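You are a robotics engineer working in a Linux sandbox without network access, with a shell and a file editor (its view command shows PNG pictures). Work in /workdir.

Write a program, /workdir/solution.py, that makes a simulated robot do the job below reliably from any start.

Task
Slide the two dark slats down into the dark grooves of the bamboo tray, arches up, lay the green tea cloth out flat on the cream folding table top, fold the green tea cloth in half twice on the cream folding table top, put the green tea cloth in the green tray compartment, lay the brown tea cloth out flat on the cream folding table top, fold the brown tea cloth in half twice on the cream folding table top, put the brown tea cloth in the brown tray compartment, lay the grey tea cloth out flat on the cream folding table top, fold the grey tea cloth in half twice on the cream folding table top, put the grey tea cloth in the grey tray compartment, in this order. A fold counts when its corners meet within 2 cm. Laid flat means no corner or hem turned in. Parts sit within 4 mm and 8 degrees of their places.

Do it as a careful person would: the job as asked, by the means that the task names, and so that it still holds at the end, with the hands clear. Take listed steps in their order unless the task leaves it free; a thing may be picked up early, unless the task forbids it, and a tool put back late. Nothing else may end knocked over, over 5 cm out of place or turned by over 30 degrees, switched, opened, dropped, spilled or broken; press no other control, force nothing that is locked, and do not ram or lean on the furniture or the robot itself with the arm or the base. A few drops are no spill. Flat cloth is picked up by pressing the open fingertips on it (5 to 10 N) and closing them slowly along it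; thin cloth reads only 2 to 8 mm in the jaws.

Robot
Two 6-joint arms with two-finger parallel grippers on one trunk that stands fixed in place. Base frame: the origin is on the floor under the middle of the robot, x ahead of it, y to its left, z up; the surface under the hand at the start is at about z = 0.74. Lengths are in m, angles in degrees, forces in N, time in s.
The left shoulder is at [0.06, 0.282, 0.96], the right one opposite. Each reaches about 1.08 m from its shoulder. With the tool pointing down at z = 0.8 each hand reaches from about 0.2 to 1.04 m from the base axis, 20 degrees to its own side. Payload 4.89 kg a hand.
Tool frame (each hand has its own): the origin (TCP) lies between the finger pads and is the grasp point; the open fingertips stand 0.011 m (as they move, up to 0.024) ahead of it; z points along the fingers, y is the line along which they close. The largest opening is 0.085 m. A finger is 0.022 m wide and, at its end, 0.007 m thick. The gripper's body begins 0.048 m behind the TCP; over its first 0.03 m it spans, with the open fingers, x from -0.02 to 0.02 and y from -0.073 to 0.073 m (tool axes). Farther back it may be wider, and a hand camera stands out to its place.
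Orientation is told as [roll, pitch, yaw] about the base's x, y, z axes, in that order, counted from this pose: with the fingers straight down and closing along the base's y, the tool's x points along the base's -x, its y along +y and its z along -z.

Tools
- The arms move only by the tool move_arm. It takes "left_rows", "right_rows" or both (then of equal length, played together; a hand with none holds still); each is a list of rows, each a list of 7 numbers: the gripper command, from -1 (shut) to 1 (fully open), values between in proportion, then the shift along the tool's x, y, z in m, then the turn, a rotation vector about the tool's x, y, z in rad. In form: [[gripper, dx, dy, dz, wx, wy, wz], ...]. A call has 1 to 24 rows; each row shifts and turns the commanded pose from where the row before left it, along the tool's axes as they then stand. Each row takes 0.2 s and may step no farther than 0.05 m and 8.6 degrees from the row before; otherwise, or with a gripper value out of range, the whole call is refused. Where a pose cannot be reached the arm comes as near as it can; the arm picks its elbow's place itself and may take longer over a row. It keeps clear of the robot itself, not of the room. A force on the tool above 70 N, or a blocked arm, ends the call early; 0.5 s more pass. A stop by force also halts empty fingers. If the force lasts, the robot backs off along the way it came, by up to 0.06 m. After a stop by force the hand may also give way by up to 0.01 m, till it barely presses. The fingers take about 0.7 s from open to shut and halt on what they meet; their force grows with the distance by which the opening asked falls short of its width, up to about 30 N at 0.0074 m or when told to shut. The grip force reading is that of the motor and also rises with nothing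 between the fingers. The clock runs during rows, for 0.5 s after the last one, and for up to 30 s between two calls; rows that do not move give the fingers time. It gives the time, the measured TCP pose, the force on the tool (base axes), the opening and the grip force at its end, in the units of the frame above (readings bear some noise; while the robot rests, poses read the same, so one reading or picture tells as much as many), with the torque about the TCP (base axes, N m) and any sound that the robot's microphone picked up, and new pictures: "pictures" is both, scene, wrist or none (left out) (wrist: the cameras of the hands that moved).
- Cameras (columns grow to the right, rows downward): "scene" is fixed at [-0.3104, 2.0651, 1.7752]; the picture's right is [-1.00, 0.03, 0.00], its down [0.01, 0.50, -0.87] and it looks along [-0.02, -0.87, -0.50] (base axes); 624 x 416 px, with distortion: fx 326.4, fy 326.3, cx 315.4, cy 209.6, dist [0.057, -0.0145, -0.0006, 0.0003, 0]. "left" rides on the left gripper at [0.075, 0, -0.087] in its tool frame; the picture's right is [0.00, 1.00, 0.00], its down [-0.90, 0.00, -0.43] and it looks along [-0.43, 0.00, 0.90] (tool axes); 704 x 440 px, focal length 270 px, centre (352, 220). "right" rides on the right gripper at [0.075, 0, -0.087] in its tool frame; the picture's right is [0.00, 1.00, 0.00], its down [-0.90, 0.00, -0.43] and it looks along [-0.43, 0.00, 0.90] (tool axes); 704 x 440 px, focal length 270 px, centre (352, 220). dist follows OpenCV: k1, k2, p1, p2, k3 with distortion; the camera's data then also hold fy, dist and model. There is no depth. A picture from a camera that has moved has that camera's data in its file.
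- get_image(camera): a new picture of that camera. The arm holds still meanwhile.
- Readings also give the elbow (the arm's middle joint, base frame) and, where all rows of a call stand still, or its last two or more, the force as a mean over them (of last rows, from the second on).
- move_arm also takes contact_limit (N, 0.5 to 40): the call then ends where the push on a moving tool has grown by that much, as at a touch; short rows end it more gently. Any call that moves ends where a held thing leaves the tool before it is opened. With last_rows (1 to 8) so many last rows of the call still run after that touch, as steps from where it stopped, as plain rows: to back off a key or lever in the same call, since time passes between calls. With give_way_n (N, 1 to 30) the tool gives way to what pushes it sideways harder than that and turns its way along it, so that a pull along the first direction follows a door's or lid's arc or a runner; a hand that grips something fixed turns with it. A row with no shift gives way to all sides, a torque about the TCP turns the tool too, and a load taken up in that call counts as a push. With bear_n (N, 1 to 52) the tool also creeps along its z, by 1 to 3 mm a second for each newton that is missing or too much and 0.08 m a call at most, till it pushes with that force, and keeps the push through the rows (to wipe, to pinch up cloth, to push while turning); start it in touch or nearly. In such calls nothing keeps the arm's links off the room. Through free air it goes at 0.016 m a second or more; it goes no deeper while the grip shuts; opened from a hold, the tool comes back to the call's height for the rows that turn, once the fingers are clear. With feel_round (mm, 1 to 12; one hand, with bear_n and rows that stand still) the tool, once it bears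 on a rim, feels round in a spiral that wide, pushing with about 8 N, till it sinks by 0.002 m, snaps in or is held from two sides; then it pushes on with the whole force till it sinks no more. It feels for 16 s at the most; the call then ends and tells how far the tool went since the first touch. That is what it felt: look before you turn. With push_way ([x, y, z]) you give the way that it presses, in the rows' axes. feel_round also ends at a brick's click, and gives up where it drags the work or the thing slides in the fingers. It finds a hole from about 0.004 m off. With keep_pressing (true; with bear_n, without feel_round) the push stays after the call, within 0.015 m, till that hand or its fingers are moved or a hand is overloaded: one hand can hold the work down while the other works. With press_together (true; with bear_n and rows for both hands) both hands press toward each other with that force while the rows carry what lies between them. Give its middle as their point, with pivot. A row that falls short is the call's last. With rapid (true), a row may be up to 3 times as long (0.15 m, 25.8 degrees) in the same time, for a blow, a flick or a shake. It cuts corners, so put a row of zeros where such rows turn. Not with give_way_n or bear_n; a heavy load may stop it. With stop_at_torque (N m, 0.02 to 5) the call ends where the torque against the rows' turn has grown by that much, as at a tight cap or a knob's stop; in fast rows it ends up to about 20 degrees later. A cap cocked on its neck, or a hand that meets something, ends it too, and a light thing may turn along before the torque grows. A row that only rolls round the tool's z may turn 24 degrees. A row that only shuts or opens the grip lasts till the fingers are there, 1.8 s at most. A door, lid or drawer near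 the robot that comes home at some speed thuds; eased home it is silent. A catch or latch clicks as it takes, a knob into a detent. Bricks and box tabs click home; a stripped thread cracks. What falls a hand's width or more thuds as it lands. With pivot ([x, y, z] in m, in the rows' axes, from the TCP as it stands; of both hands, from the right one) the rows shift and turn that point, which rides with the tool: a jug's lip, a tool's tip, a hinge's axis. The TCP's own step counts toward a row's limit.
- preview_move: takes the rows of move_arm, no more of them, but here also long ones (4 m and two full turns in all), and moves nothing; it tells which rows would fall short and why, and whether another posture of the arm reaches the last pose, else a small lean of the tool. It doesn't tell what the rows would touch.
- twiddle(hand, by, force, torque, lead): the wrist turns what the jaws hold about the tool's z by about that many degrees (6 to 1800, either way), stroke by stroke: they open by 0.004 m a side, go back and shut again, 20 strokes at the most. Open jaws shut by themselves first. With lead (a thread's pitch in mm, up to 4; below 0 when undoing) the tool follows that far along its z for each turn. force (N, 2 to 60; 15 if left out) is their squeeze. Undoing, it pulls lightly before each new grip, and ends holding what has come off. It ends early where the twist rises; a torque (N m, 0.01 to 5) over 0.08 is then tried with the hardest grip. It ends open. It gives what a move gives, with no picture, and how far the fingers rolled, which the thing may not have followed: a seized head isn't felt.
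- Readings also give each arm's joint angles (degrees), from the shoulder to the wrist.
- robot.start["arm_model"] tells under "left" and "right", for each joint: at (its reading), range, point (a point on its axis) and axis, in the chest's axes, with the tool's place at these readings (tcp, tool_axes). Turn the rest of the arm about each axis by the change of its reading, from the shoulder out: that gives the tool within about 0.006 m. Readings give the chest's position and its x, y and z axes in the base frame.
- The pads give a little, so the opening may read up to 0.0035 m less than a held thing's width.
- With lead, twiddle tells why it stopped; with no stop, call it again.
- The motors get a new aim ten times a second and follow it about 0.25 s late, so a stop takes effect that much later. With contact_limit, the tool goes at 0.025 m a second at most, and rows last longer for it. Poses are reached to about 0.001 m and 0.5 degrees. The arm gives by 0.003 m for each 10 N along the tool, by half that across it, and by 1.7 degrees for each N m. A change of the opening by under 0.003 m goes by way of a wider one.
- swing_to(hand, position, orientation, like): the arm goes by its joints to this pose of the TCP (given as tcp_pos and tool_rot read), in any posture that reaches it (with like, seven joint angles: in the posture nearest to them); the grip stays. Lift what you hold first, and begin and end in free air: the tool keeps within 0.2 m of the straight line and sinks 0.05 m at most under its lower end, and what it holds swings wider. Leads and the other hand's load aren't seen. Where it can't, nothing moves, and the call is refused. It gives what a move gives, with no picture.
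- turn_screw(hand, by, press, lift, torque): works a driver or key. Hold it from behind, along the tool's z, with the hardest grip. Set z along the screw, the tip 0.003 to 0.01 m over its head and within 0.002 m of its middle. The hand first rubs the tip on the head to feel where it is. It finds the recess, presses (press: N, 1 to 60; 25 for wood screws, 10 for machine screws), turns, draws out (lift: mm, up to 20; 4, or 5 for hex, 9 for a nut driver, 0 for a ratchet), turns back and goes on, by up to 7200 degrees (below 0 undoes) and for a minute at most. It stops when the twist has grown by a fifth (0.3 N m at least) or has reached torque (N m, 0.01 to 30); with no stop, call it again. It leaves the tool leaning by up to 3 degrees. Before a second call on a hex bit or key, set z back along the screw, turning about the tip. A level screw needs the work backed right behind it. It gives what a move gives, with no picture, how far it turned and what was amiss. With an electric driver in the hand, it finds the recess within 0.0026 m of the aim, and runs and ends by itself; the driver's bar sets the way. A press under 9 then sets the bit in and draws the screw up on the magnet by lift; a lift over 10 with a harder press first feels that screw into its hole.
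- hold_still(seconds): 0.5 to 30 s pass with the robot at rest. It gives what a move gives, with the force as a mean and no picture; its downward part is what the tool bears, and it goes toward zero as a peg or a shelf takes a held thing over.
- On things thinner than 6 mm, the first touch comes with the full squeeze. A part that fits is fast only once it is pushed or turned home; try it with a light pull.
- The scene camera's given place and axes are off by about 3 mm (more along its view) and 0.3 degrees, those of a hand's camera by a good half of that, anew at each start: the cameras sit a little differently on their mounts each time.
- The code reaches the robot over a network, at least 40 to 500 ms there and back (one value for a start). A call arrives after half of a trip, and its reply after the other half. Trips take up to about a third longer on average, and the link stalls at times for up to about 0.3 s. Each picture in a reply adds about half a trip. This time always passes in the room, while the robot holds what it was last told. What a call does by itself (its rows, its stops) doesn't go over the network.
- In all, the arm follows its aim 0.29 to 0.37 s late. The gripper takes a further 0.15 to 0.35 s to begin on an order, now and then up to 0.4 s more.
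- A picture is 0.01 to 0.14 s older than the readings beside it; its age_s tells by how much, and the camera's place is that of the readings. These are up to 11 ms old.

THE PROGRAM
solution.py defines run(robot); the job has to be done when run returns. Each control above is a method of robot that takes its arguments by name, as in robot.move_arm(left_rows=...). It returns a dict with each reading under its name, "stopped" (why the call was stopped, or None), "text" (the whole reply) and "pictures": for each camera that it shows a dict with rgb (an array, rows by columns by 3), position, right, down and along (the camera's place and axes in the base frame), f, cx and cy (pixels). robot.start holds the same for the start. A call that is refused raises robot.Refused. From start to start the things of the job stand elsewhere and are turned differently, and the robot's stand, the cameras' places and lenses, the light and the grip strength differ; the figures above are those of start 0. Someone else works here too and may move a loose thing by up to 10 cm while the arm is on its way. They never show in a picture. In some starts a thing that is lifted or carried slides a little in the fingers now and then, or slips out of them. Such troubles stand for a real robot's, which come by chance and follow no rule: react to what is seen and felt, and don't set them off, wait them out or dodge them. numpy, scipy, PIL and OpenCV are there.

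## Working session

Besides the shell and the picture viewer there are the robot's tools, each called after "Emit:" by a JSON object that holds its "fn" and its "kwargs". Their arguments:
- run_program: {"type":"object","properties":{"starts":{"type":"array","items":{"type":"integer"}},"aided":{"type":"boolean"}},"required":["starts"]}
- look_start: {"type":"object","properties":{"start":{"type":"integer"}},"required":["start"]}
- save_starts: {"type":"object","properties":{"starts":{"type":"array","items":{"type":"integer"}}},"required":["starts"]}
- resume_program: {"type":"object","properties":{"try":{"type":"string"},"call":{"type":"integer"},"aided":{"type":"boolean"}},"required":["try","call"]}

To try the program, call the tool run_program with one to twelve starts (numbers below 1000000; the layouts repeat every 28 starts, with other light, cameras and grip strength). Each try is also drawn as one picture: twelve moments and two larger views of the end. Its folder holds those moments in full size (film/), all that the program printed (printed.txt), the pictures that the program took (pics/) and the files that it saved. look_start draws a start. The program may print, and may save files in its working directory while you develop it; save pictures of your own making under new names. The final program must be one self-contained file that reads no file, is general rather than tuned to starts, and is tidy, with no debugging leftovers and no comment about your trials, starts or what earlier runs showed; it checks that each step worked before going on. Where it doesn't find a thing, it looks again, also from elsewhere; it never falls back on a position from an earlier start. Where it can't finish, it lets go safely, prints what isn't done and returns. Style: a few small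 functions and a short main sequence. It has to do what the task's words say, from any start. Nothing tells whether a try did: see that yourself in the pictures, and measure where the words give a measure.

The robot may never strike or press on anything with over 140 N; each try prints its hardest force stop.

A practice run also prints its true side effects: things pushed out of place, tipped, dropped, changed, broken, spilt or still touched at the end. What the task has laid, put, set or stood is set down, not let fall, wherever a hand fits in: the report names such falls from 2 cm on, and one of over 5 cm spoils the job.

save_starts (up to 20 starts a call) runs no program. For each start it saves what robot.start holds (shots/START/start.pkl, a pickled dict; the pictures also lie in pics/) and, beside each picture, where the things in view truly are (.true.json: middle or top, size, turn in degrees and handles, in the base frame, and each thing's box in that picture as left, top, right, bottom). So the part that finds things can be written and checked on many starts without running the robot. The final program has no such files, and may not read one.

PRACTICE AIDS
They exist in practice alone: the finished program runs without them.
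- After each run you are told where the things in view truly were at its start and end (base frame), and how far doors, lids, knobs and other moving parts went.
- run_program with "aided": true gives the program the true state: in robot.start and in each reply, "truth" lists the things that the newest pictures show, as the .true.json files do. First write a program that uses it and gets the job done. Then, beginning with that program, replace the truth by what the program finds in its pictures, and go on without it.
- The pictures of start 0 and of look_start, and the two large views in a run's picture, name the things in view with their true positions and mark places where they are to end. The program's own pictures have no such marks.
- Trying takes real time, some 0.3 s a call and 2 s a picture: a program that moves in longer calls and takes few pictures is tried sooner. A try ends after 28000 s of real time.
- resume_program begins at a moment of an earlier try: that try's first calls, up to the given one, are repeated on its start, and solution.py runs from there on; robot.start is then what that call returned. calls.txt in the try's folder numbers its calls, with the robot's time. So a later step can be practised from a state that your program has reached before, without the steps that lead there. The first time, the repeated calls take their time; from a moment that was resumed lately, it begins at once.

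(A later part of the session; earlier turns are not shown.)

View /workdir/v/sheetb.png

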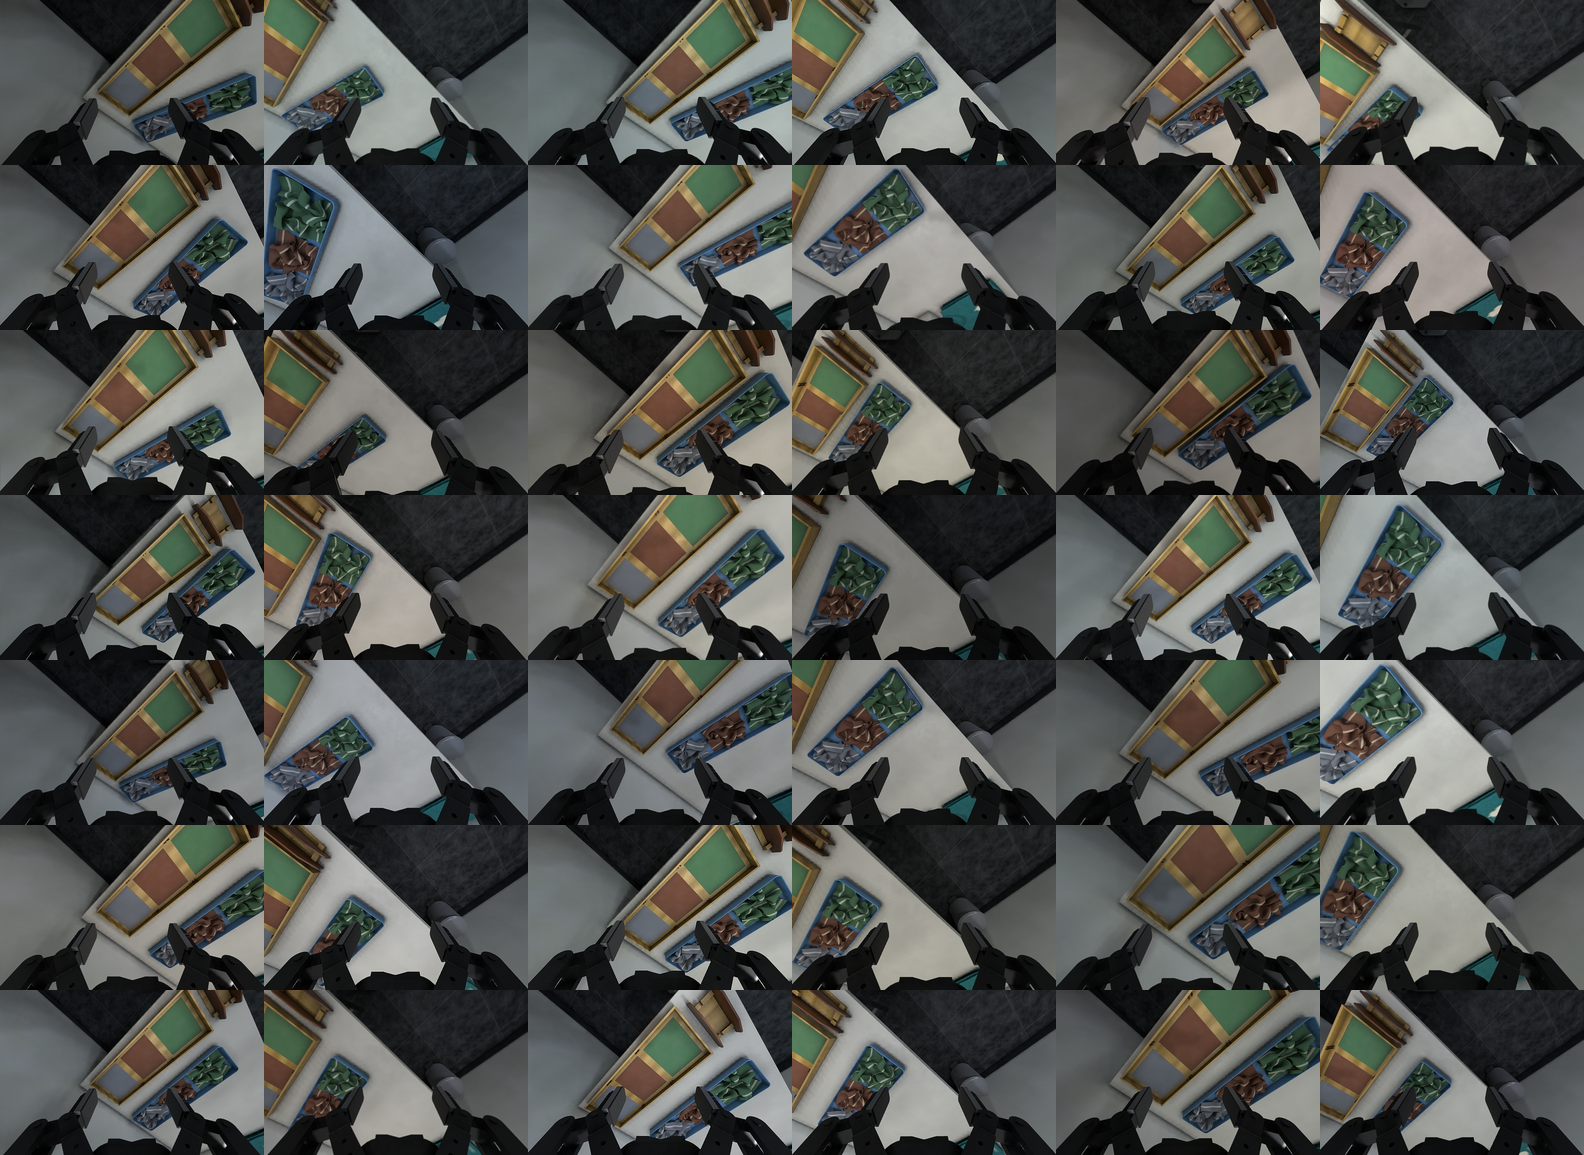

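View /workdir/v/scenes.png

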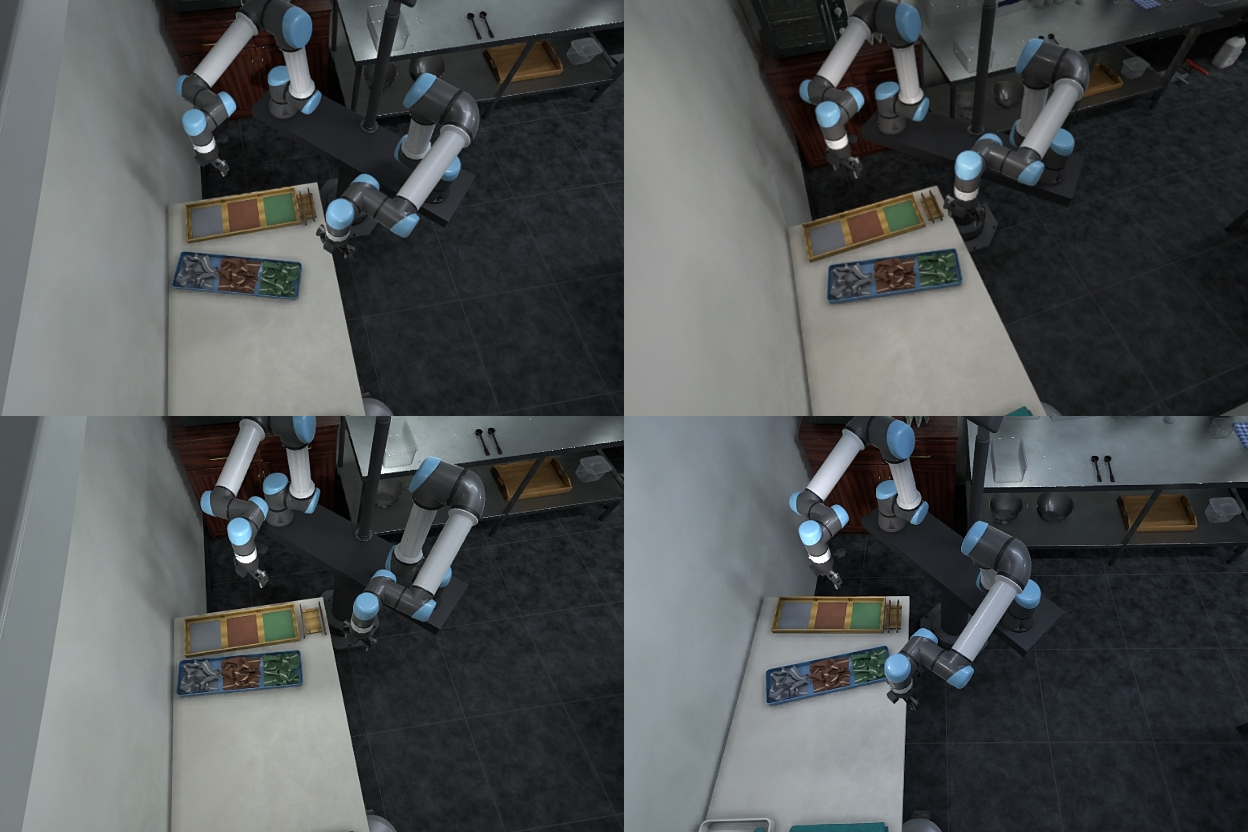

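```bash
cd /workdir; mkdir -p dev; cat > dev/lib0.py <<'E'
import time
import numpy as np
from scipy.spatial.transform import Rotation as Rot

R0 = np.diag([-1., 1., -1.])
def rpy(r, p, y): return Rot.from_euler('xyz', [r, p, y], degrees=True).as_matrix() @ R0
def lean(yaw, tilt=0, az=0):
    a = np.radians(az)
    return Rot.from_rotvec(np.radians(tilt) * np.array([np.sin(a), -np.cos(a), 0])).as_matrix() @ rpy(0, 0, yaw)

class Bot:
    def __init__(s, robot):
        s.r = robot; s.last = robot.start; s.g = {}; s.cmd = {}
        for h in ('left', 'right'):
            s.cmd[h] = s.pose(h); s.g[h] = 1. if s.last[h + '_width'] > 0.02 else -1.
        s.t0 = time.time()
    def pose(s, h): return np.array(s.last[h + '_tcp_pos']), rpy(*s.last[h + '_tool_rot'])
    def rows(s, h, poses, grips):
        p, R = s.cmd[h]; out = []
        for (q, Q), g in zip(poses, grips):
            out.append([float(g)] + list(map(float, R.T @ (q - p))) + list(map(float, Rot.from_matrix(R.T @ Q).as_rotvec())))
            p, R = q, Q
        return out
    def play(s, paths, grips=None, **kw):
        n = max(len(v) for v in paths.values())
        G = {}
        for h in paths:
            paths[h] = list(paths[h]) + [paths[h][-1]] * (n - len(paths[h]))
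            g = (grips or {}).get(h, s.g[h]); G[h] = list(g) + [g[-1]] * (n - len(g)) if np.ndim(g) else [g] * n
        pics = kw.pop('pictures', None)
        for i in range(0, n, 24):
            a = {h + '_rows': s.rows(h, paths[h][i:i + 24], G[h][i:i + 24]) for h in paths}
            if pics and i + 24 >= n: a['pictures'] = pics
            t = time.time(); ts = s.last['time_s']
            s.last = s.r.move_arm(**a, **kw)
            print(f"  call rows {len(list(a.values())[0])} sim {s.last['time_s']-ts:.1f} real {time.time()-t:.1f} stop {s.last['stopped']}", *[f"{h} {s.last[h+'_tcp_pos']} {s.last[h+'_tool_rot']} w {s.last[h+'_width']} F {s.last[h+'_ft_force']}" for h in paths])
            for h in paths:
                s.cmd[h] = paths[h][min(i + 24, n) - 1]; s.g[h] = G[h][min(i + 24, n) - 1]
                if s.last['stopped'] or 'bear_n' in kw: s.cmd[h] = s.pose(h)
            if s.last['stopped']: break
        return s.last
    def line(s, h, *way, step=0.045, turn=8.):
        p, R = s.cmd[h]; out = []
        for q, Q in way:
            q = p if q is None else np.array(q, float); Q = R if Q is None else Q
            w = Rot.from_matrix(Q @ R.T).as_rotvec()
            n = max(1, int(np.ceil(max(np.linalg.norm(q - p) / step, np.degrees(np.linalg.norm(w)) / turn))))
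            out += [(p + (q - p) * k / n, Rot.from_rotvec(w * k / n).as_matrix() @ R) for k in range(1, n + 1)]
            p, R = q, Q
        return out
    def go(s, h, p=None, R=None, g=None, step=0.045, **kw):
        return s.play({h: s.line(h, (p, R), step=step)}, None if g is None else {h: g}, **kw)
    def img(s, cam):
        t = time.time(); r = s.r.get_image(camera=cam); print('  img', cam, round(time.time() - t, 1))
        if 'truth' in r: s.truth = r['truth']
        return r['pictures'][cam]
    def look(s, h, target, dist, yaw, tilt=25.5):
        """camera straight down (tilt 25.5) at dist over target"""
        R = rpy(0, 0, yaw) @ Rot.from_rotvec([0, np.radians(tilt), 0]).as_matrix()
        along = R @ np.array([-0.43, 0, 0.903])
        p = np.array(target) - along * dist - R @ np.array([0.075, 0, -0.087])
        s.go(h, p, R); return s.img(h)
def things(r, name):
    t = r['truth']; t = t['things'] if isinstance(t, dict) and 'things' in t else t
    return [x for x in t if x['name'] == name]
E
cat > dev/e1.py <<'E'
def run(robot):
    import os
    print(os.getcwd(), __file__ if '__file__' in globals() else None)
    print(type(robot.start.get('truth')), str(robot.start.get('truth'))[:300])
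    b = Bot(robot)
    b.go('left', [0.6, 0.5, 1.05])
    b.look('right', [0.433, -0.011, 0.76], 0.22, 45)
    print(b.last['text'])
    b.look('right', [0.433, -0.011, 0.76], 0.22, -45, 0)
    b.look('right', [0.59, -0.17, 0.76], 0.22, -45)
    b.look('right', [0.59, -0.17, 0.76], 0.22, 45, 0)
    b.look('right', [0.67, 0.042, 0.76], 0.22, 0)
    b.look('right', [0.787, -0.087, 0.76], 0.22, 0)
    b.look('right', [0.904, -0.209, 0.76], 0.22, 0, 0)
    b.go('right', [0.6, -0.3, 1.05], rpy(0, 0, 0))
    b.go('left', [0.67, 0.042, 0.9], rpy(0, 0, 0))
    b.go('left', [0.67, 0.042, 0.775], g=0.3)
    b.go('left', g=-1)
    b.go('left', [0.67, 0.042, 1.1], pictures='both')
    b.go('left', [0.7, 0.2, 1.1])
    b.go('right', [0.55, -0.1, 0.95], lean(45, 60, 60), pictures='both')
    print(b.last['truth'])
    b.go('left', [0.88, 0.33, 1.1])
    b.go('left', [0.88, 0.33, 0.97])
    b.go('left', [0.75, 0.25, 0.76], step=0.02)
    b.go('left', g=1)
    b.go('left', [0.8, 0.3, 1.05], pictures='both')
    print(b.last['truth'])
E
cat dev/lib0.py dev/e1.py > solution.py
```

```text
(no output)
```

Emit:
{"fn": "run_program", "kwargs": {"starts": [0], "aided": true}}

```text
start 0: the program ran to its end; ended at 52 s after 27 calls; force stops 0; side effects: none; picture: runs/003_start0/film.png
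truly, at the start (base frame, m): bamboo tray middle [0.651, -0.229, 0.756], turned -135.0 degrees; dark slat middle [0.419, 0.003, 0.765], turned -135.0 degrees; dark slat middle [0.447, -0.025, 0.765], turned -135.0 degrees; green tea cloth middle [0.67, 0.042, 0.758]; cream folding table top top [0.992, 0.152, 0.74], turned -135.0 degrees; green tray compartment top [0.534, -0.112, 0.747], turned -135.0 degrees; brown tea cloth middle [0.787, -0.087, 0.758]; brown tray compartment top [0.651, -0.229, 0.747], turned -135.0 degrees; grey tea cloth middle [0.904, -0.209, 0.761]; grey tray compartment top [0.767, -0.346, 0.747], turned -135.0 degrees; narrow basket middle [0.785, -0.081, 0.757], turned -137.0 degrees
truly, at the end (base frame, m): bamboo tray middle [0.651, -0.229, 0.756], turned -135.0 degrees; dark slat middle [0.419, 0.003, 0.765], turned -135.0 degrees; dark slat middle [0.447, -0.025, 0.765], turned -135.0 degrees; green tea cloth middle [0.769, 0.263, 0.753]; cream folding table top top [0.992, 0.152, 0.74], turned -135.0 degrees; green tray compartment top [0.534, -0.112, 0.747], turned -135.0 degrees; brown tea cloth middle [0.787, -0.087, 0.758]; brown tray compartment top [0.651, -0.229, 0.747], turned -135.0 degrees; grey tea cloth middle [0.904, -0.209, 0.761]; grey tray compartment top [0.767, -0.346, 0.747], turned -135.0 degrees; narrow basket middle [0.785, -0.081, 0.757], turned -137.0 degrees
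rners': [[0.908, -0.305, 0.753], [1.002, -0.222, 0.745], [0.909, -0.107, 0.745], [0.832, -0.165, 0.747]], 'top_z': 0.79}, {'name': 'grey tray compartment', 'top': [0.767, -0.346, 0.747], 'size': [0.16, 0.16], 'yaw': -135.0}, {'name': 'narrow basket', 'centre': [0.785, -0.081, 0.757], 'size': [0.155, 0.52, 0.035], 'yaw': -137.0, 'tilt': 0, 'foot_top_z': [0.74, 0.775]}]
  call rows 5 sim 2.2 real 10.5 stop None left [0.8793, 0.3304, 1.0998] [-0.1, -0.1, 0.0] w 0.0036 F [0.3, -0.4, 0.1]
  call rows 3 sim 1.4 real 6.8 stop None left [0.8797, 0.329, 0.9699] [-0.1, -0.1, 0.0] w 0.0036 F [0.1, -0.1, 0.8]
  call rows 13 sim 3.6 real 18.1 stop None left [0.7535, 0.251, 0.7714] [0.1, -1.1, 0.1] w 0.0038 F [3.6, 3.3, 23.2]
  call rows 1 sim 3.3 real 16.2 stop None left [0.753, 0.2515, 0.773] [0.2, -1.0, 0.1] w 0.0848 F [0.1, -0.2, -0.3]
  call rows 7 sim 2.3 real 7.3 stop None left [0.7999, 0.2997, 1.0487] [0.2, 0.0, 0.1] w 0.0848 F [0.2, 0.2, 0.1]
[{'name': 'bamboo tray', 'centre': [0.651, -0.229, 0.756], 'size': [0.182, 0.502, 0.032], 'yaw': -135.0, 'tilt': 0, 'foot_top_z': [0.74, 0.772]}, {'name': 'dark slat', 'centre': [0.419, 0.003, 0.765], 'size': [0.168, 0.005, 0.042], 'yaw': -135.0, 'tilt': 0, 'foot_top_z': [0.744, 0.786]}, {'name': 'dark slat', 'centre': [0.447, -0.025, 0.765], 'size': [0.168, 0.005, 0.042], 'yaw': -135.0, 'tilt': 0, 'foot_top_z': [0.744, 0.786]}, {'name': 'green tea cloth', 'centre': [0.769, 0.263, 0.753], 'corners': [[0.728, 0.202, 0.755], [0.823, 0.173, 0.741], [0.79, 0.402, 0.744], [0.79, 0.402, 0.744]], 'top_z': 0.779}, {'name': 'cream folding table top', 'top': [0.992, 0.152, 0.74], 'size': [1.259, 0.69], 'yaw': -135.0}, {'name': 'green tray compartment', 'top': [0.534, -0.112, 0.747], 'size': [0.16, 0.16], 'yaw': -135.0}, {'name': 'brown tea cloth',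 'centre': [0.787, -0.087, 0.758], 'corners': [[0.786, -0.188, 0.756], [0.892, -0.088, 0.745], [0.789, 0.023, 0.745], [0.674, -0.069, 0.745]], 'top_z': 0.784}, {'name': 'brown tray compartment', 'top': [0.651, -0.229, 0.747], 'size': [0.16, 0.16], 'yaw': -135.0}, {'name': 'grey tea cloth', 'centre': [0.904, -0.209, 0.761], 'corners': [[0.908, -0.305, 0.753], [1.002, -0.222, 0.745], [0.909, -0.107, 0.745], [0.832, -0.165, 0.747]], 'top_z': 0.79}, {'name': 'grey tray compartment', 'top': [0.767, -0.346, 0.747], 'size': [0.16, 0.16], 'yaw': -135.0}, {'name': 'narrow basket', 'centre': [0.785, -0.081, 0.757], 'size': [0.155, 0.52, 0.035], 'yaw': -137.0, 'tilt': 0, 'foot_top_z': [0.74, 0.775]}]
```

```bash
cd /workdir; ls runs/003_start0 runs/003_start0/*/; cut -c1-250 runs/003_start0/printed.txt; head -5 runs/003_start0/calls.txt | cut -c1-300
```

```text
runs/003_start0:
calls.txt
film
film.png
pics
printed.txt
solution.py

runs/003_start0/film/:
00_0s.png
01_8s.png
02_15s.png
03_15s.png
04_22s.png
05_28s.png
06_34s.png
07_39s.png
08_47s.png
09_47s.png
10_52s.png
11_52s.png

runs/003_start0/pics/:
000_left.json
000_left.png
000_right.json
000_right.png
000_scene.json
000_scene.png
003_right.json
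003_right.png
006_right.json
006_right.png
008_right.json
008_right.png
011_right.json
011_right.png
013_right.json
013_right.png
015_right.json
015_right.png
018_right.json
018_right.png
024_left.json
024_left.png
024_scene.json
024_scene.png
026_right.json
026_right.png
026_scene.json
026_scene.png
032_left.json
032_left.png
032_scene.json
032_scene.png
/workdir/runs/003_start0 solution.py
<class 'list'> [{'name': 'bamboo tray', 'centre': [0.651, -0.229, 0.756], 'size': [0.182, 0.502, 0.032], 'yaw': -135.0, 'tilt': 0, 'foot_top_z': [0.74, 0.772]}, {'name': 'dark slat', 'centre': [0.419, 0.003, 0.765], 'size': [0.168, 0.005, 0.042], 'ya
  call rows 5 sim 1.9 real 2.3 stop None left [0.5991, 0.5002, 1.0498] [-0.2, -0.1, 0.0] w 0.0852 F [-0.3, -0.1, 0.1]
  call rows 9 sim 2.7 real 3.2 stop None right [0.4543, 0.0108, 0.8681] [-0.1, 25.7, 44.9] w 0.0851 F [0.1, 0.9, 0.5]
  img right 1.9
time_s: 4.6
left_tcp_pos: [0.5994, 0.4998, 1.0496]
left_tool_rot: [0.0, 0.0, 0.0]
left_ft_force: [0.3, 0.2, 0.2]
left_ft_torque: [-0.01, -0.01, 0.01]
left_width: 0.0852
left_finger_force: 0.1
left_joint angles: [-22.6, 6.4, 0.0, 97.0, 103.4, 90.0, -22.6]
left_elbow: [0.1043, 0.4314, 1.3841]
right_tcp_pos: [0.4543, 0.0108, 0.8681]
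right_tool_rot: [-0.1, 25.7, 44.9]
right_ft_force: [0.1, 0.9, 0.5]
right_ft_torque: [0.0, -0.01, -0.01]
right_width: 0.0851
right_finger_force: 0.1
right_joint angles: [35.9, 34.1, 0.0, 83.7, 92.4, 93.9, -8.1]
right_elbow: [0.2496, -0.2728, 1.3128]
right joints allow a turn about the tool's z of: [180.0, -160.0]
chest position: [0.0, -0.0, 0.9599]
chest axes: [[1.0, 0.0001, 0.0], [-0.0001, 1.0, 0.0], [0.0, 0.0, 1.0]]
  call rows 12 sim 3.7 real 4.0 stop None right [0.4183, 0.0028, 0.8712] [0.1, -0.2, -44.8] w 0.0851 F [-0.3, -0.6, 0.9]
  img right 2.1
  call rows 7 sim 2.7 real 3.0 stop None right [0.6108, -0.1907, 0.8683] [0.1, 25.6, -44.8] w 0.0851 F [-0.2, 0.1, 0.1]
  img right 1.5
  call rows 12 sim 3.7 real 4.1 stop None right [0.5773, -0.1835, 0.8717] [-0.2, 0.0, 45.0] w 0.0851 F [-0.5, 1.7, -0.4]
  img right 2.0
  call rows 7 sim 2.8 real 3.1 stop None right [0.6994, 0.0429, 0.8687] [0.1, 25.3, 0.0] w 0.0851 F [-0.3, 0.1, -0.6]
  img right 1.3
  call rows 4 sim 2.1 real 2.1 stop None right [0.7737, -0.0412, 0.8687] [0.3, 25.3, 0.0] w 0.0851 F [-0.1, 0.7, 0.4]
  img right 1.4
  call rows 4 sim 2.1 real 2.3 stop None right [0.8416, -0.1633, 0.8715] [0.1, 0.2, 0.2] w 0.0851 F [0.0, 0.0, 0.0]
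  img right 1.9
  call rows 8 sim 3.0 real 3.3 stop None right [0.5555, -0.2552, 1.0473] [0.2, -0.5, 0.1] w 0.0851 F [-0.2, -0.7, 0.0]
  call rows 11 sim 3.3 real 4.0 stop None left [0.6696, 0.0422, 0.9001] [0.1, 0.0, 0.0] w 0.0852 F [0.2, 0.1, 0.4]
  call rows 3 sim 1.4 real 4.2 stop None left [0.6702, 0.043, 0.7746] [0.0, 0.0, 0.0] w 0.0552 F [-0.1, -0.4, 0.1]
  call rows 1 sim 2.6 real 17.8 stop None left [0.67, 0.0425, 0.7765] [-0.3, -0.3, 0.0] w 0.0047 F [1.7, -1.4, 4.2]
  call rows 8 sim 2.5 real 21.4 stop None left [0.669, 0.0425, 1.101] [-0.1, -0.1, 0.0] w 0.0036 F [-0.2, 0.5, -0.4]
  call rows 4 sim 1.9 real 10.0 stop None left [0.7003, 0.1998, 1.1] [-0.2, -0.1, 0.0] w 0.0036 F [-0.2, 0.4, 0.1]
  call rows 10 sim 2.9 real 15.5 stop None right [0.5064, -0.054, 0.9486] [23.3, -57.0, 32.4] w 0.0851 F [0.0, 0.3, 0.3]
[{'name': 'bamboo tray', 'centre': [0.651, -0.229, 0.756], 'size': [0.182, 0.502, 0.032], 'yaw': -135.0, 'tilt': 0, 'foot_top_z': [0.74, 0.772]}, {'name': 'dark slat', 'centre': [0.419, 0.003, 0.765], 'size': [0.168, 0.005, 0.042], 'yaw': -135.0, 'ti
  call rows 5 sim 2.2 real 10.5 stop None left [0.8793, 0.3304, 1.0998] [-0.1, -0.1, 0.0] w 0.0036 F [0.3, -0.4, 0.1]
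  call rows 3 sim 1.4 real 6.8 stop None left [0.8797, 0.329, 0.9699] [-0.1, -0.1, 0.0] w 0.0036 F [0.1, -0.1, 0.8]
  call rows 13 sim 3.6 real 18.1 stop None left [0.7535, 0.251, 0.7714] [0.1, -1.1, 0.1] w 0.0038 F [3.6, 3.3, 23.2]
  call rows 1 sim 3.3 real 16.2 stop None left [0.753, 0.2515, 0.773] [0.2, -1.0, 0.1] w 0.0848 F [0.1, -0.2, -0.3]
  call rows 7 sim 2.3 real 7.3 stop None left [0.7999, 0.2997, 1.0487] [0.2, 0.0, 0.1] w 0.0848 F [0.2, 0.2, 0.1]
[{'name': 'bamboo tray', 'centre': [0.651, -0.229, 0.756], 'size': [0.182, 0.502, 0.032], 'yaw': -135.0, 'tilt': 0, 'foot_top_z': [0.74, 0.772]}, {'name': 'dark slat', 'centre': [0.419, 0.003, 0.765], 'size': [0.168, 0.005, 0.042], 'yaw': -135.0, 'ti
1 1.9 s move_arm
2 4.6 s move_arm
3 4.8 s get_image
4 8.3 s move_arm
5 8.6 s get_image
```

View /workdir/runs/003_start0/film.png

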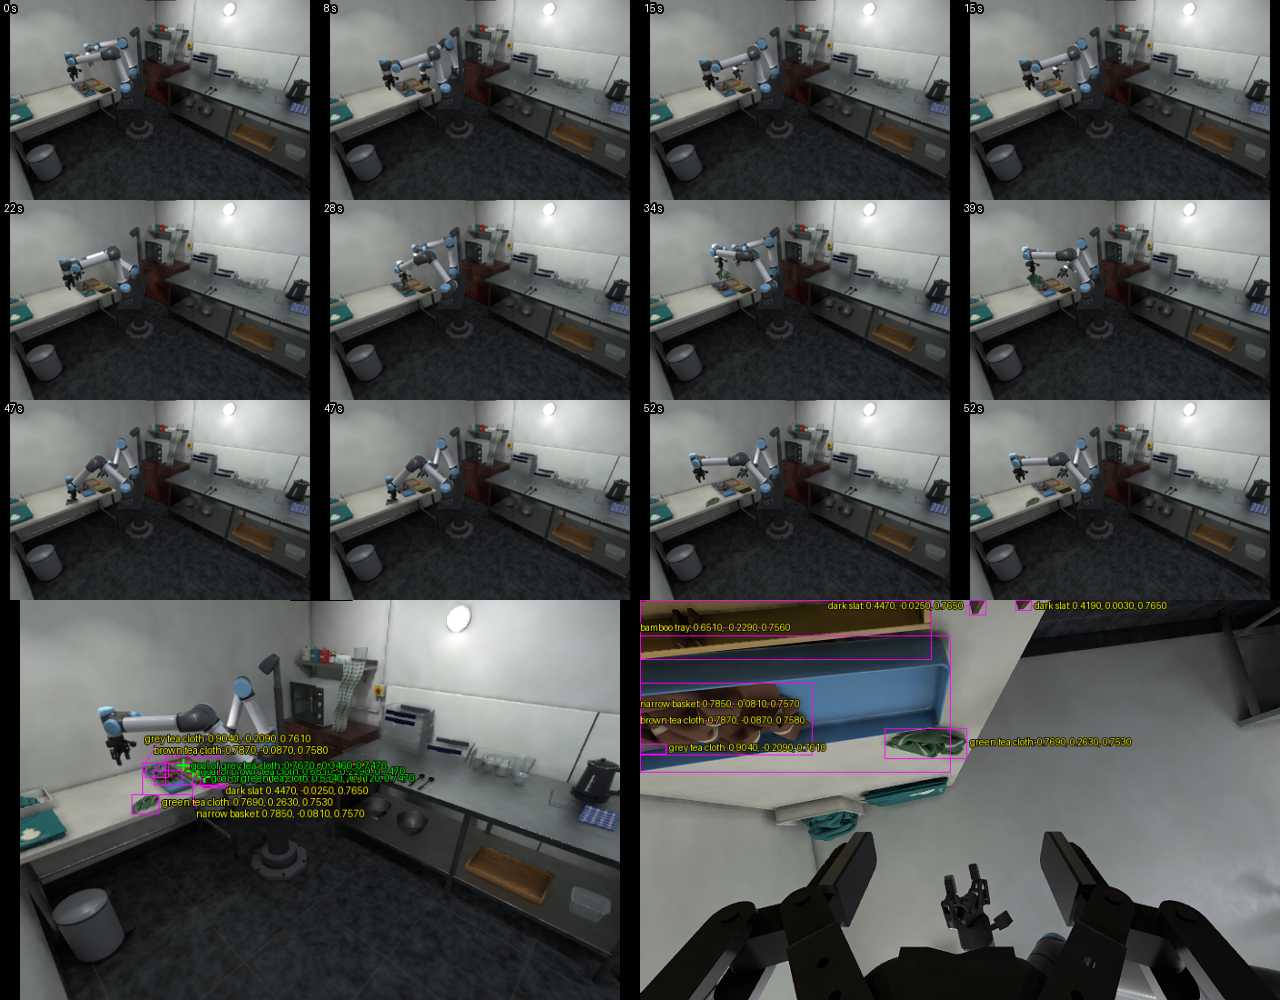

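```bash
cd /workdir; cat > sheet.py <<'E'
#!/usr/bin/env python3
import sys,os
from PIL import Image, ImageDraw
# sheet.py out cols width files...
out,cols,w=sys.argv[1],int(sys.argv[2]),int(sys.argv[3]); fs=sys.argv[4:]
ims=[Image.open(f).convert('RGB') for f in fs]
h=int(w*ims[0].height/ims[0].width)
W=Image.new('RGB',(cols*w,((len(fs)-1)//cols+1)*h))
for k,(f,im) in enumerate(zip(fs,ims)):
    im=im.resize((w,h),Image.LANCZOS); ImageDraw.Draw(im).text((3,2),os.path.basename(f)[:-4],fill=(255,255,0))
    W.paste(im,(k%cols*w,k//cols*h))
W.save(out)
E
chmod +x sheet.py; P=runs/003_start0/pics; ./sheet.py v/a.png 2 704 $P/003_right.png $P/006_right.png $P/008_right.png $P/011_right.png; ./sheet.py v/b.png 2 704 $P/013_right.png $P/015_right.png $P/018_right.png $P/024_left.png $P/026_right.png $P/032_left.png
```

```text
(no output)
```

View /workdir/v/a.png

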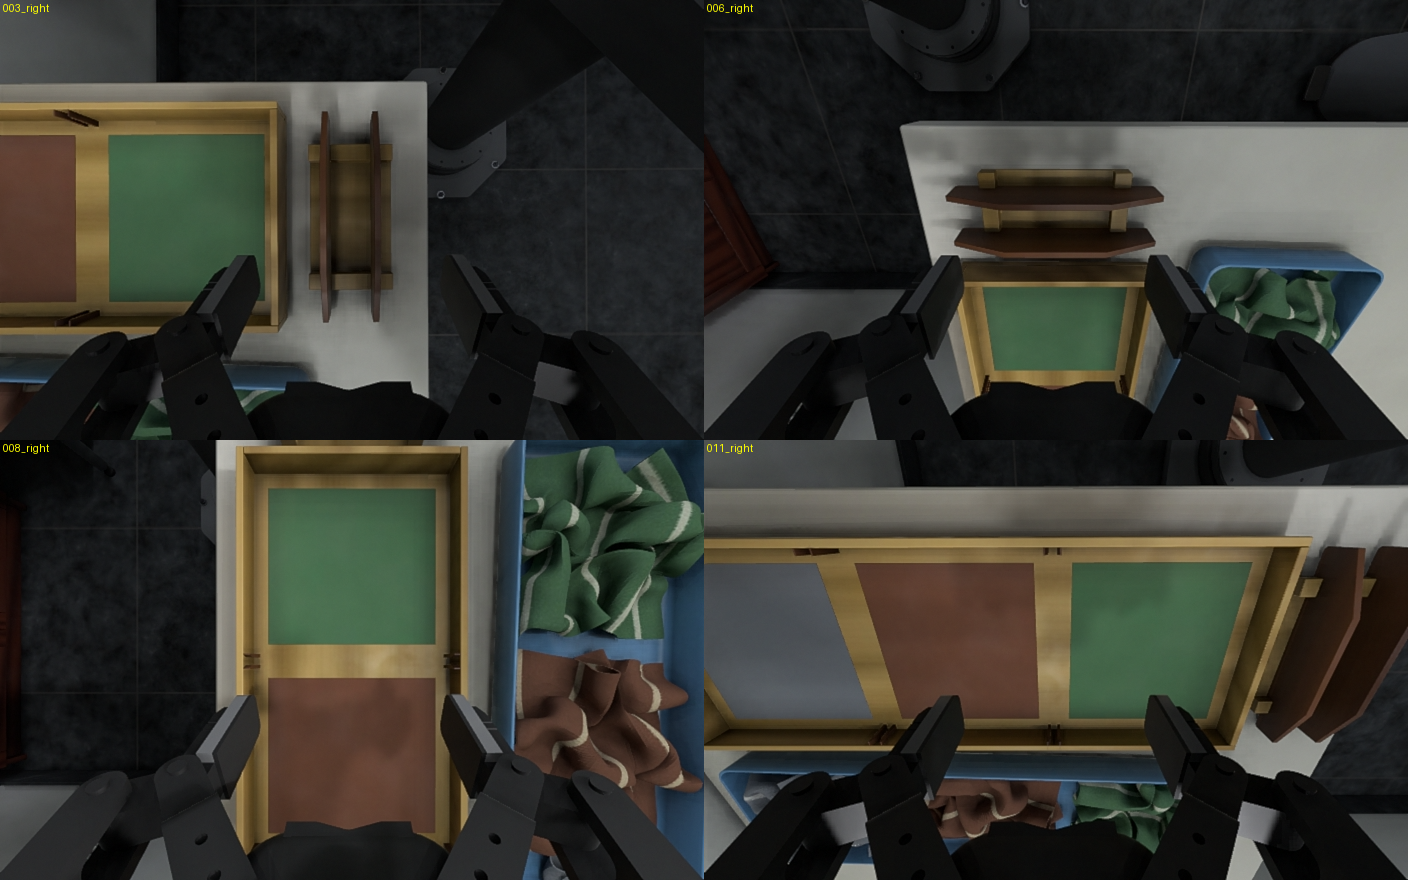

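View /workdir/v/b.png

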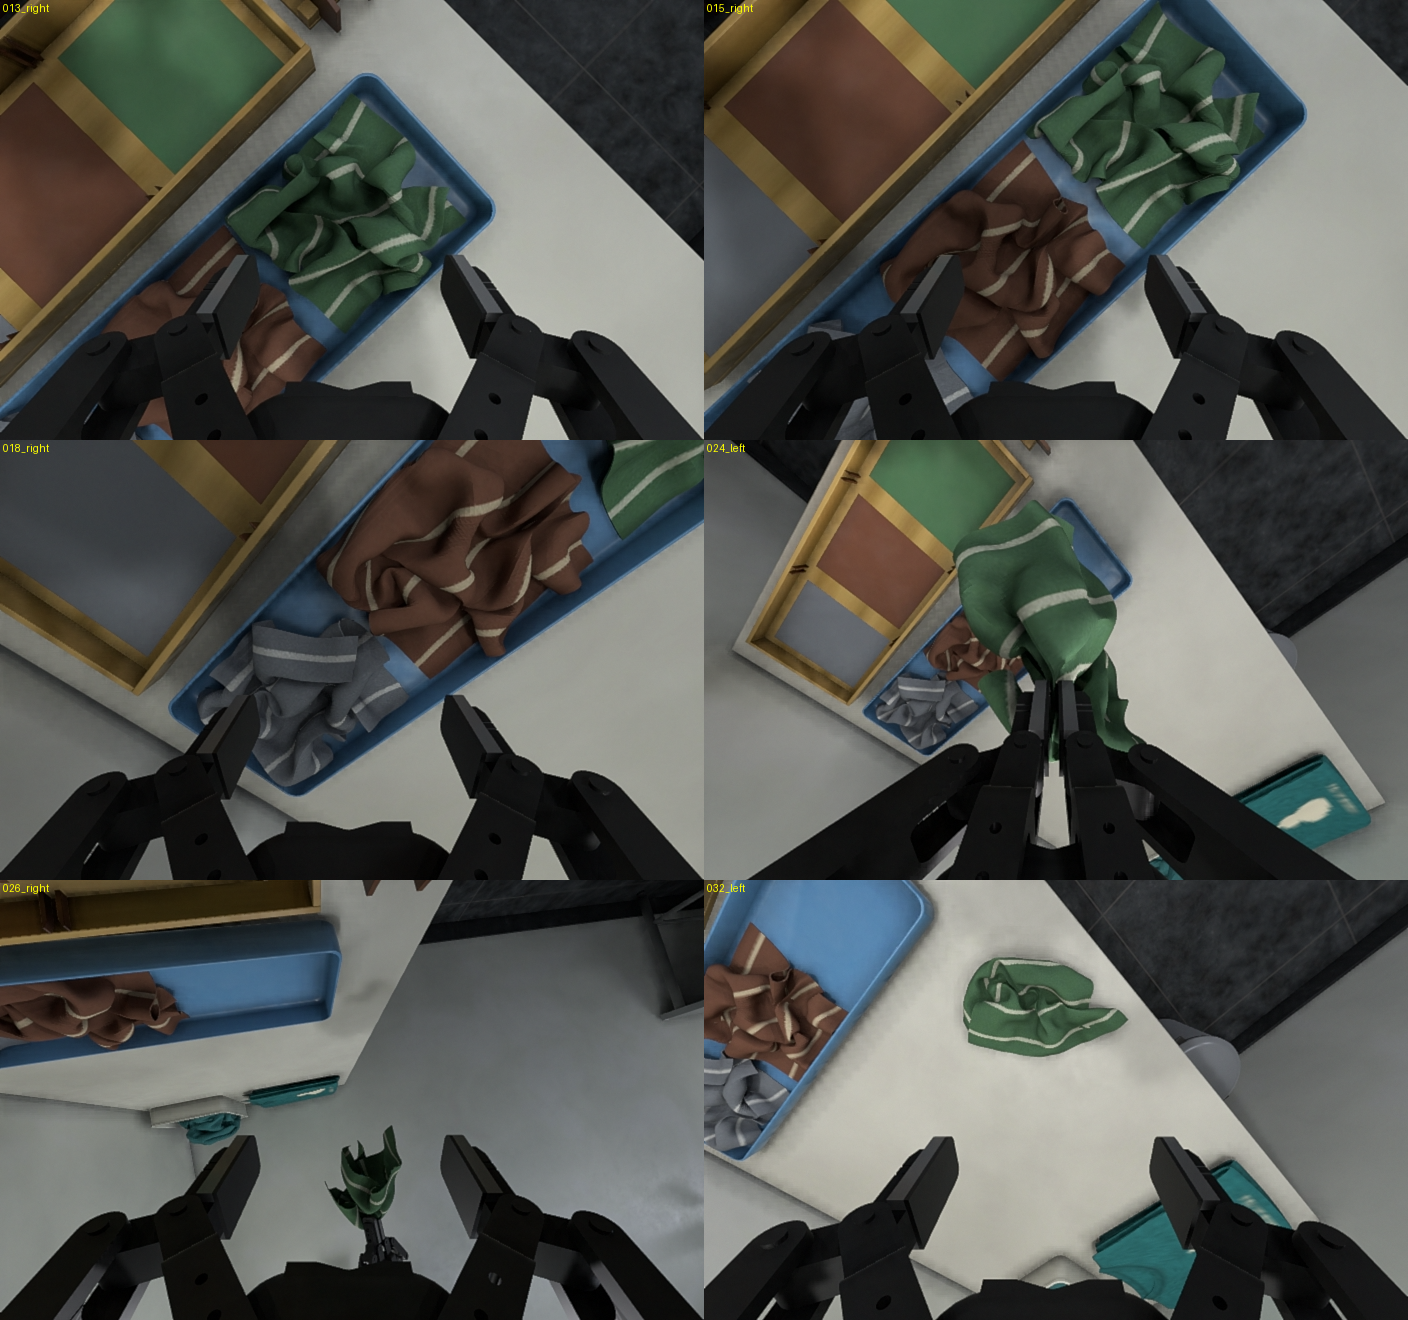

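```bash
cd /workdir; cat > reach.py <<'E'
import json,pickle,numpy as np
M=np.array([[1,1],[-1,1]])/2**.5
BL=M@[0.06,0.42]; BR=M@[0.06,-0.42]
for s in range(28):
    T={}
    for c in ['scene','left','right']:
        for x in json.load(open(f'shots/{s}/pics/000_{c}.true.json'))['things']: T[x['name']]=x
    tb=M@T['cream folding table top']['top'][:2]
    g=M@T['green tea cloth']['centre'][:2]; y=M@T['grey tea cloth']['centre'][:2]; b=M@T['brown tea cloth']['centre'][:2]
    d=(g-y)/np.linalg.norm(g-y); a=np.arctan2(d[1],d[0])+np.radians(1.0); d=np.array([np.cos(a),np.sin(a)]); n=np.array([d[1],-d[0]])
    if 'narrow basket' in T: c=M@T['narrow basket']['centre'][:2]
    else: c=b+0.005*d
    front=tb[1]+0.345
    L=0.28
    # basket's left edge over V range of cloth
    e=c+n*0.078
    Vs=np.array([min(front-0.02,(e+0.26*d)[1]),front-0.02-L]); Us=e[0]+(Vs-e[1])*d[0]/d[1]
    U0=Us.max()+0.02
    P=np.array([[U0,front-0.02],[U0,front-0.02-L],[U0+L,front-0.02],[U0+L,front-0.02-L]])
    tr=M@T['bamboo tray']['centre'][:2]
    print(s,'front %.3f tray %.3f basket %.3f %.3f ang %.0f U0 %.3f'%(front,tr[0],c[0],c[1],np.degrees(a)-90,U0),'left',np.round(np.linalg.norm(P-BL,axis=1),2),'right',np.round(np.linalg.norm(P[:2]-BR,axis=1),2),'grey L %.2f R %.2f'%(np.linalg.norm(y-BL),np.linalg.norm(y-BR)))
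E
python3 reach.py; python3 -c "
from PIL import Image
P='runs/003_start0/pics/'
W=Image.new('RGB',(1500,520))
W.paste(Image.open(P+'013_right.png').crop((215,70,485,345)).resize((500,510),Image.BICUBIC),(0,0))
W.paste(Image.open(P+'018_right.png').crop((310,0,600,280)).resize((500,490),Image.BICUBIC),(500,0))
W.paste(Image.open(P+'018_right.png').crop((180,140,420,370)).resize((500,490),Image.BICUBIC),(1000,0))
W=W.point(lambda v:min(255,v*1.6))
W.save('v/a.png')"
```

```text
0 front -0.249 tray 0.298 basket 0.498 -0.612 ang -1 U0 0.600 left [0.58 0.84 0.75 0.97] right [0.86 0.88] grey L 1.05 R 0.87
1 front -0.149 tray 0.286 basket 0.549 -0.530 ang 11 U0 0.633 left [0.52 0.76 0.71 0.91] right [0.9  0.89] grey L 0.99 R 0.91
2 front -0.199 tray 0.283 basket 0.504 -0.600 ang 10 U0 0.586 left [0.53 0.79 0.71 0.92] right [0.85 0.86] grey L 1.05 R 0.90
3 front -0.199 tray 0.285 basket 0.581 -0.612 ang -3 U0 0.691 left [0.59 0.83 0.79 0.98] right [0.95 0.96] grey L 1.07 R 0.94
4 front -0.249 tray 0.290 basket 0.516 -0.617 ang -4 U0 0.631 left [0.6  0.85 0.78 0.99] right [0.89 0.91] grey L 1.06 R 0.88
5 front -0.249 tray 0.337 basket 0.626 -0.540 ang -4 U0 0.742 left [0.66 0.9  0.86 1.05] right [1.   1.02] grey L 1.01 R 0.94
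6 front -0.249 tray 0.289 basket 0.494 -0.525 ang 5 U0 0.595 left [0.58 0.84 0.75 0.97] right [0.85 0.87] grey L 0.97 R 0.84
7 front -0.249 tray 0.291 basket 0.569 -0.649 ang -15 U0 0.730 left [0.65 0.89 0.85 1.05] right [0.99 1.01] grey L 1.09 R 0.92
8 front -0.249 tray 0.294 basket 0.570 -0.564 ang -11 U0 0.715 left [0.64 0.89 0.84 1.04] right [0.97 0.99] grey L 1.01 R 0.88
9 front -0.199 tray 0.346 basket 0.552 -0.604 ang -3 U0 0.662 left [0.57 0.82 0.77 0.96] right [0.92 0.93] grey L 1.05 R 0.91
10 front -0.249 tray 0.287 basket 0.588 -0.569 ang 14 U0 0.683 left [0.63 0.87 0.81 1.02] right [0.94 0.96] grey L 1.03 R 0.97
11 front -0.149 tray 0.297 basket 0.582 -0.435 ang -9 U0 0.721 left [0.57 0.8  0.79 0.97] right [0.99 0.98] grey L 0.89 R 0.85
12 front -0.199 tray 0.298 basket 0.590 -0.560 ang 2 U0 0.686 left [0.59 0.83 0.79 0.98] right [0.95 0.95] grey L 1.02 R 0.94
13 front -0.249 tray 0.285 basket 0.593 -0.659 ang -6 U0 0.716 left [0.64 0.89 0.84 1.04] right [0.97 0.99] grey L 1.11 R 0.96
14 front -0.149 tray 0.348 basket 0.559 -0.472 ang 5 U0 0.656 left [0.53 0.77 0.73 0.92] right [0.93 0.92] grey L 0.93 R 0.88
15 front -0.249 tray 0.298 basket 0.486 -0.556 ang 2 U0 0.584 left [0.58 0.84 0.74 0.96] right [0.84 0.86] grey L 1.00 R 0.84
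16 front -0.249 tray 0.298 basket 0.530 -0.556 ang 12 U0 0.628 left [0.6  0.85 0.77 0.98] right [0.89 0.91] grey L 1.01 R 0.91
17 front -0.249 tray 0.292 basket 0.563 -0.611 ang 9 U0 0.652 left [0.61 0.86 0.79 1.  ] right [0.91 0.93] grey L 1.07 R 0.95
18 front -0.199 tray 0.298 basket 0.609 -0.491 ang 5 U0 0.708 left [0.6  0.84 0.8  0.99] right [0.97 0.98] grey L 0.96 R 0.93
19 front -0.249 tray 0.298 basket 0.551 -0.651 ang -12 U0 0.702 left [0.64 0.88 0.83 1.03] right [0.96 0.98] grey L 1.09 R 0.91
20 front -0.149 tray 0.288 basket 0.558 -0.429 ang -7 U0 0.685 left [0.55 0.78 0.76 0.94] right [0.95 0.95] grey L 0.88 R 0.83
21 front -0.149 tray 0.293 basket 0.593 -0.436 ang -9 U0 0.729 left [0.58 0.8  0.79 0.97] right [1.   0.99] grey L 0.89 R 0.86
22 front -0.249 tray 0.290 basket 0.578 -0.599 ang 5 U0 0.672 left [0.62 0.87 0.81 1.01] right [0.93 0.95] grey L 1.06 R 0.95
23 front -0.249 tray 0.292 basket 0.528 -0.616 ang 4 U0 0.622 left [0.59 0.85 0.77 0.98] right [0.88 0.9 ] grey L 1.06 R 0.91
24 front -0.149 tray 0.293 basket 0.532 -0.518 ang 1 U0 0.629 left [0.51 0.76 0.71 0.91] right [0.9  0.89] grey L 0.97 R 0.86
25 front -0.249 tray 0.297 basket 0.545 -0.641 ang 6 U0 0.634 left [0.6  0.86 0.78 0.99] right [0.89 0.91] grey L 1.09 R 0.95
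26 front -0.249 tray 0.287 basket 0.564 -0.567 ang 5 U0 0.661 left [0.61 0.87 0.8  1.  ] right [0.92 0.94] grey L 1.02 R 0.92
27 front -0.249 tray 0.337 basket 0.593 -0.588 ang 3 U0 0.688 left [0.63 0.88 0.82 1.02] right [0.95 0.97] grey L 1.05 R 0.95
```

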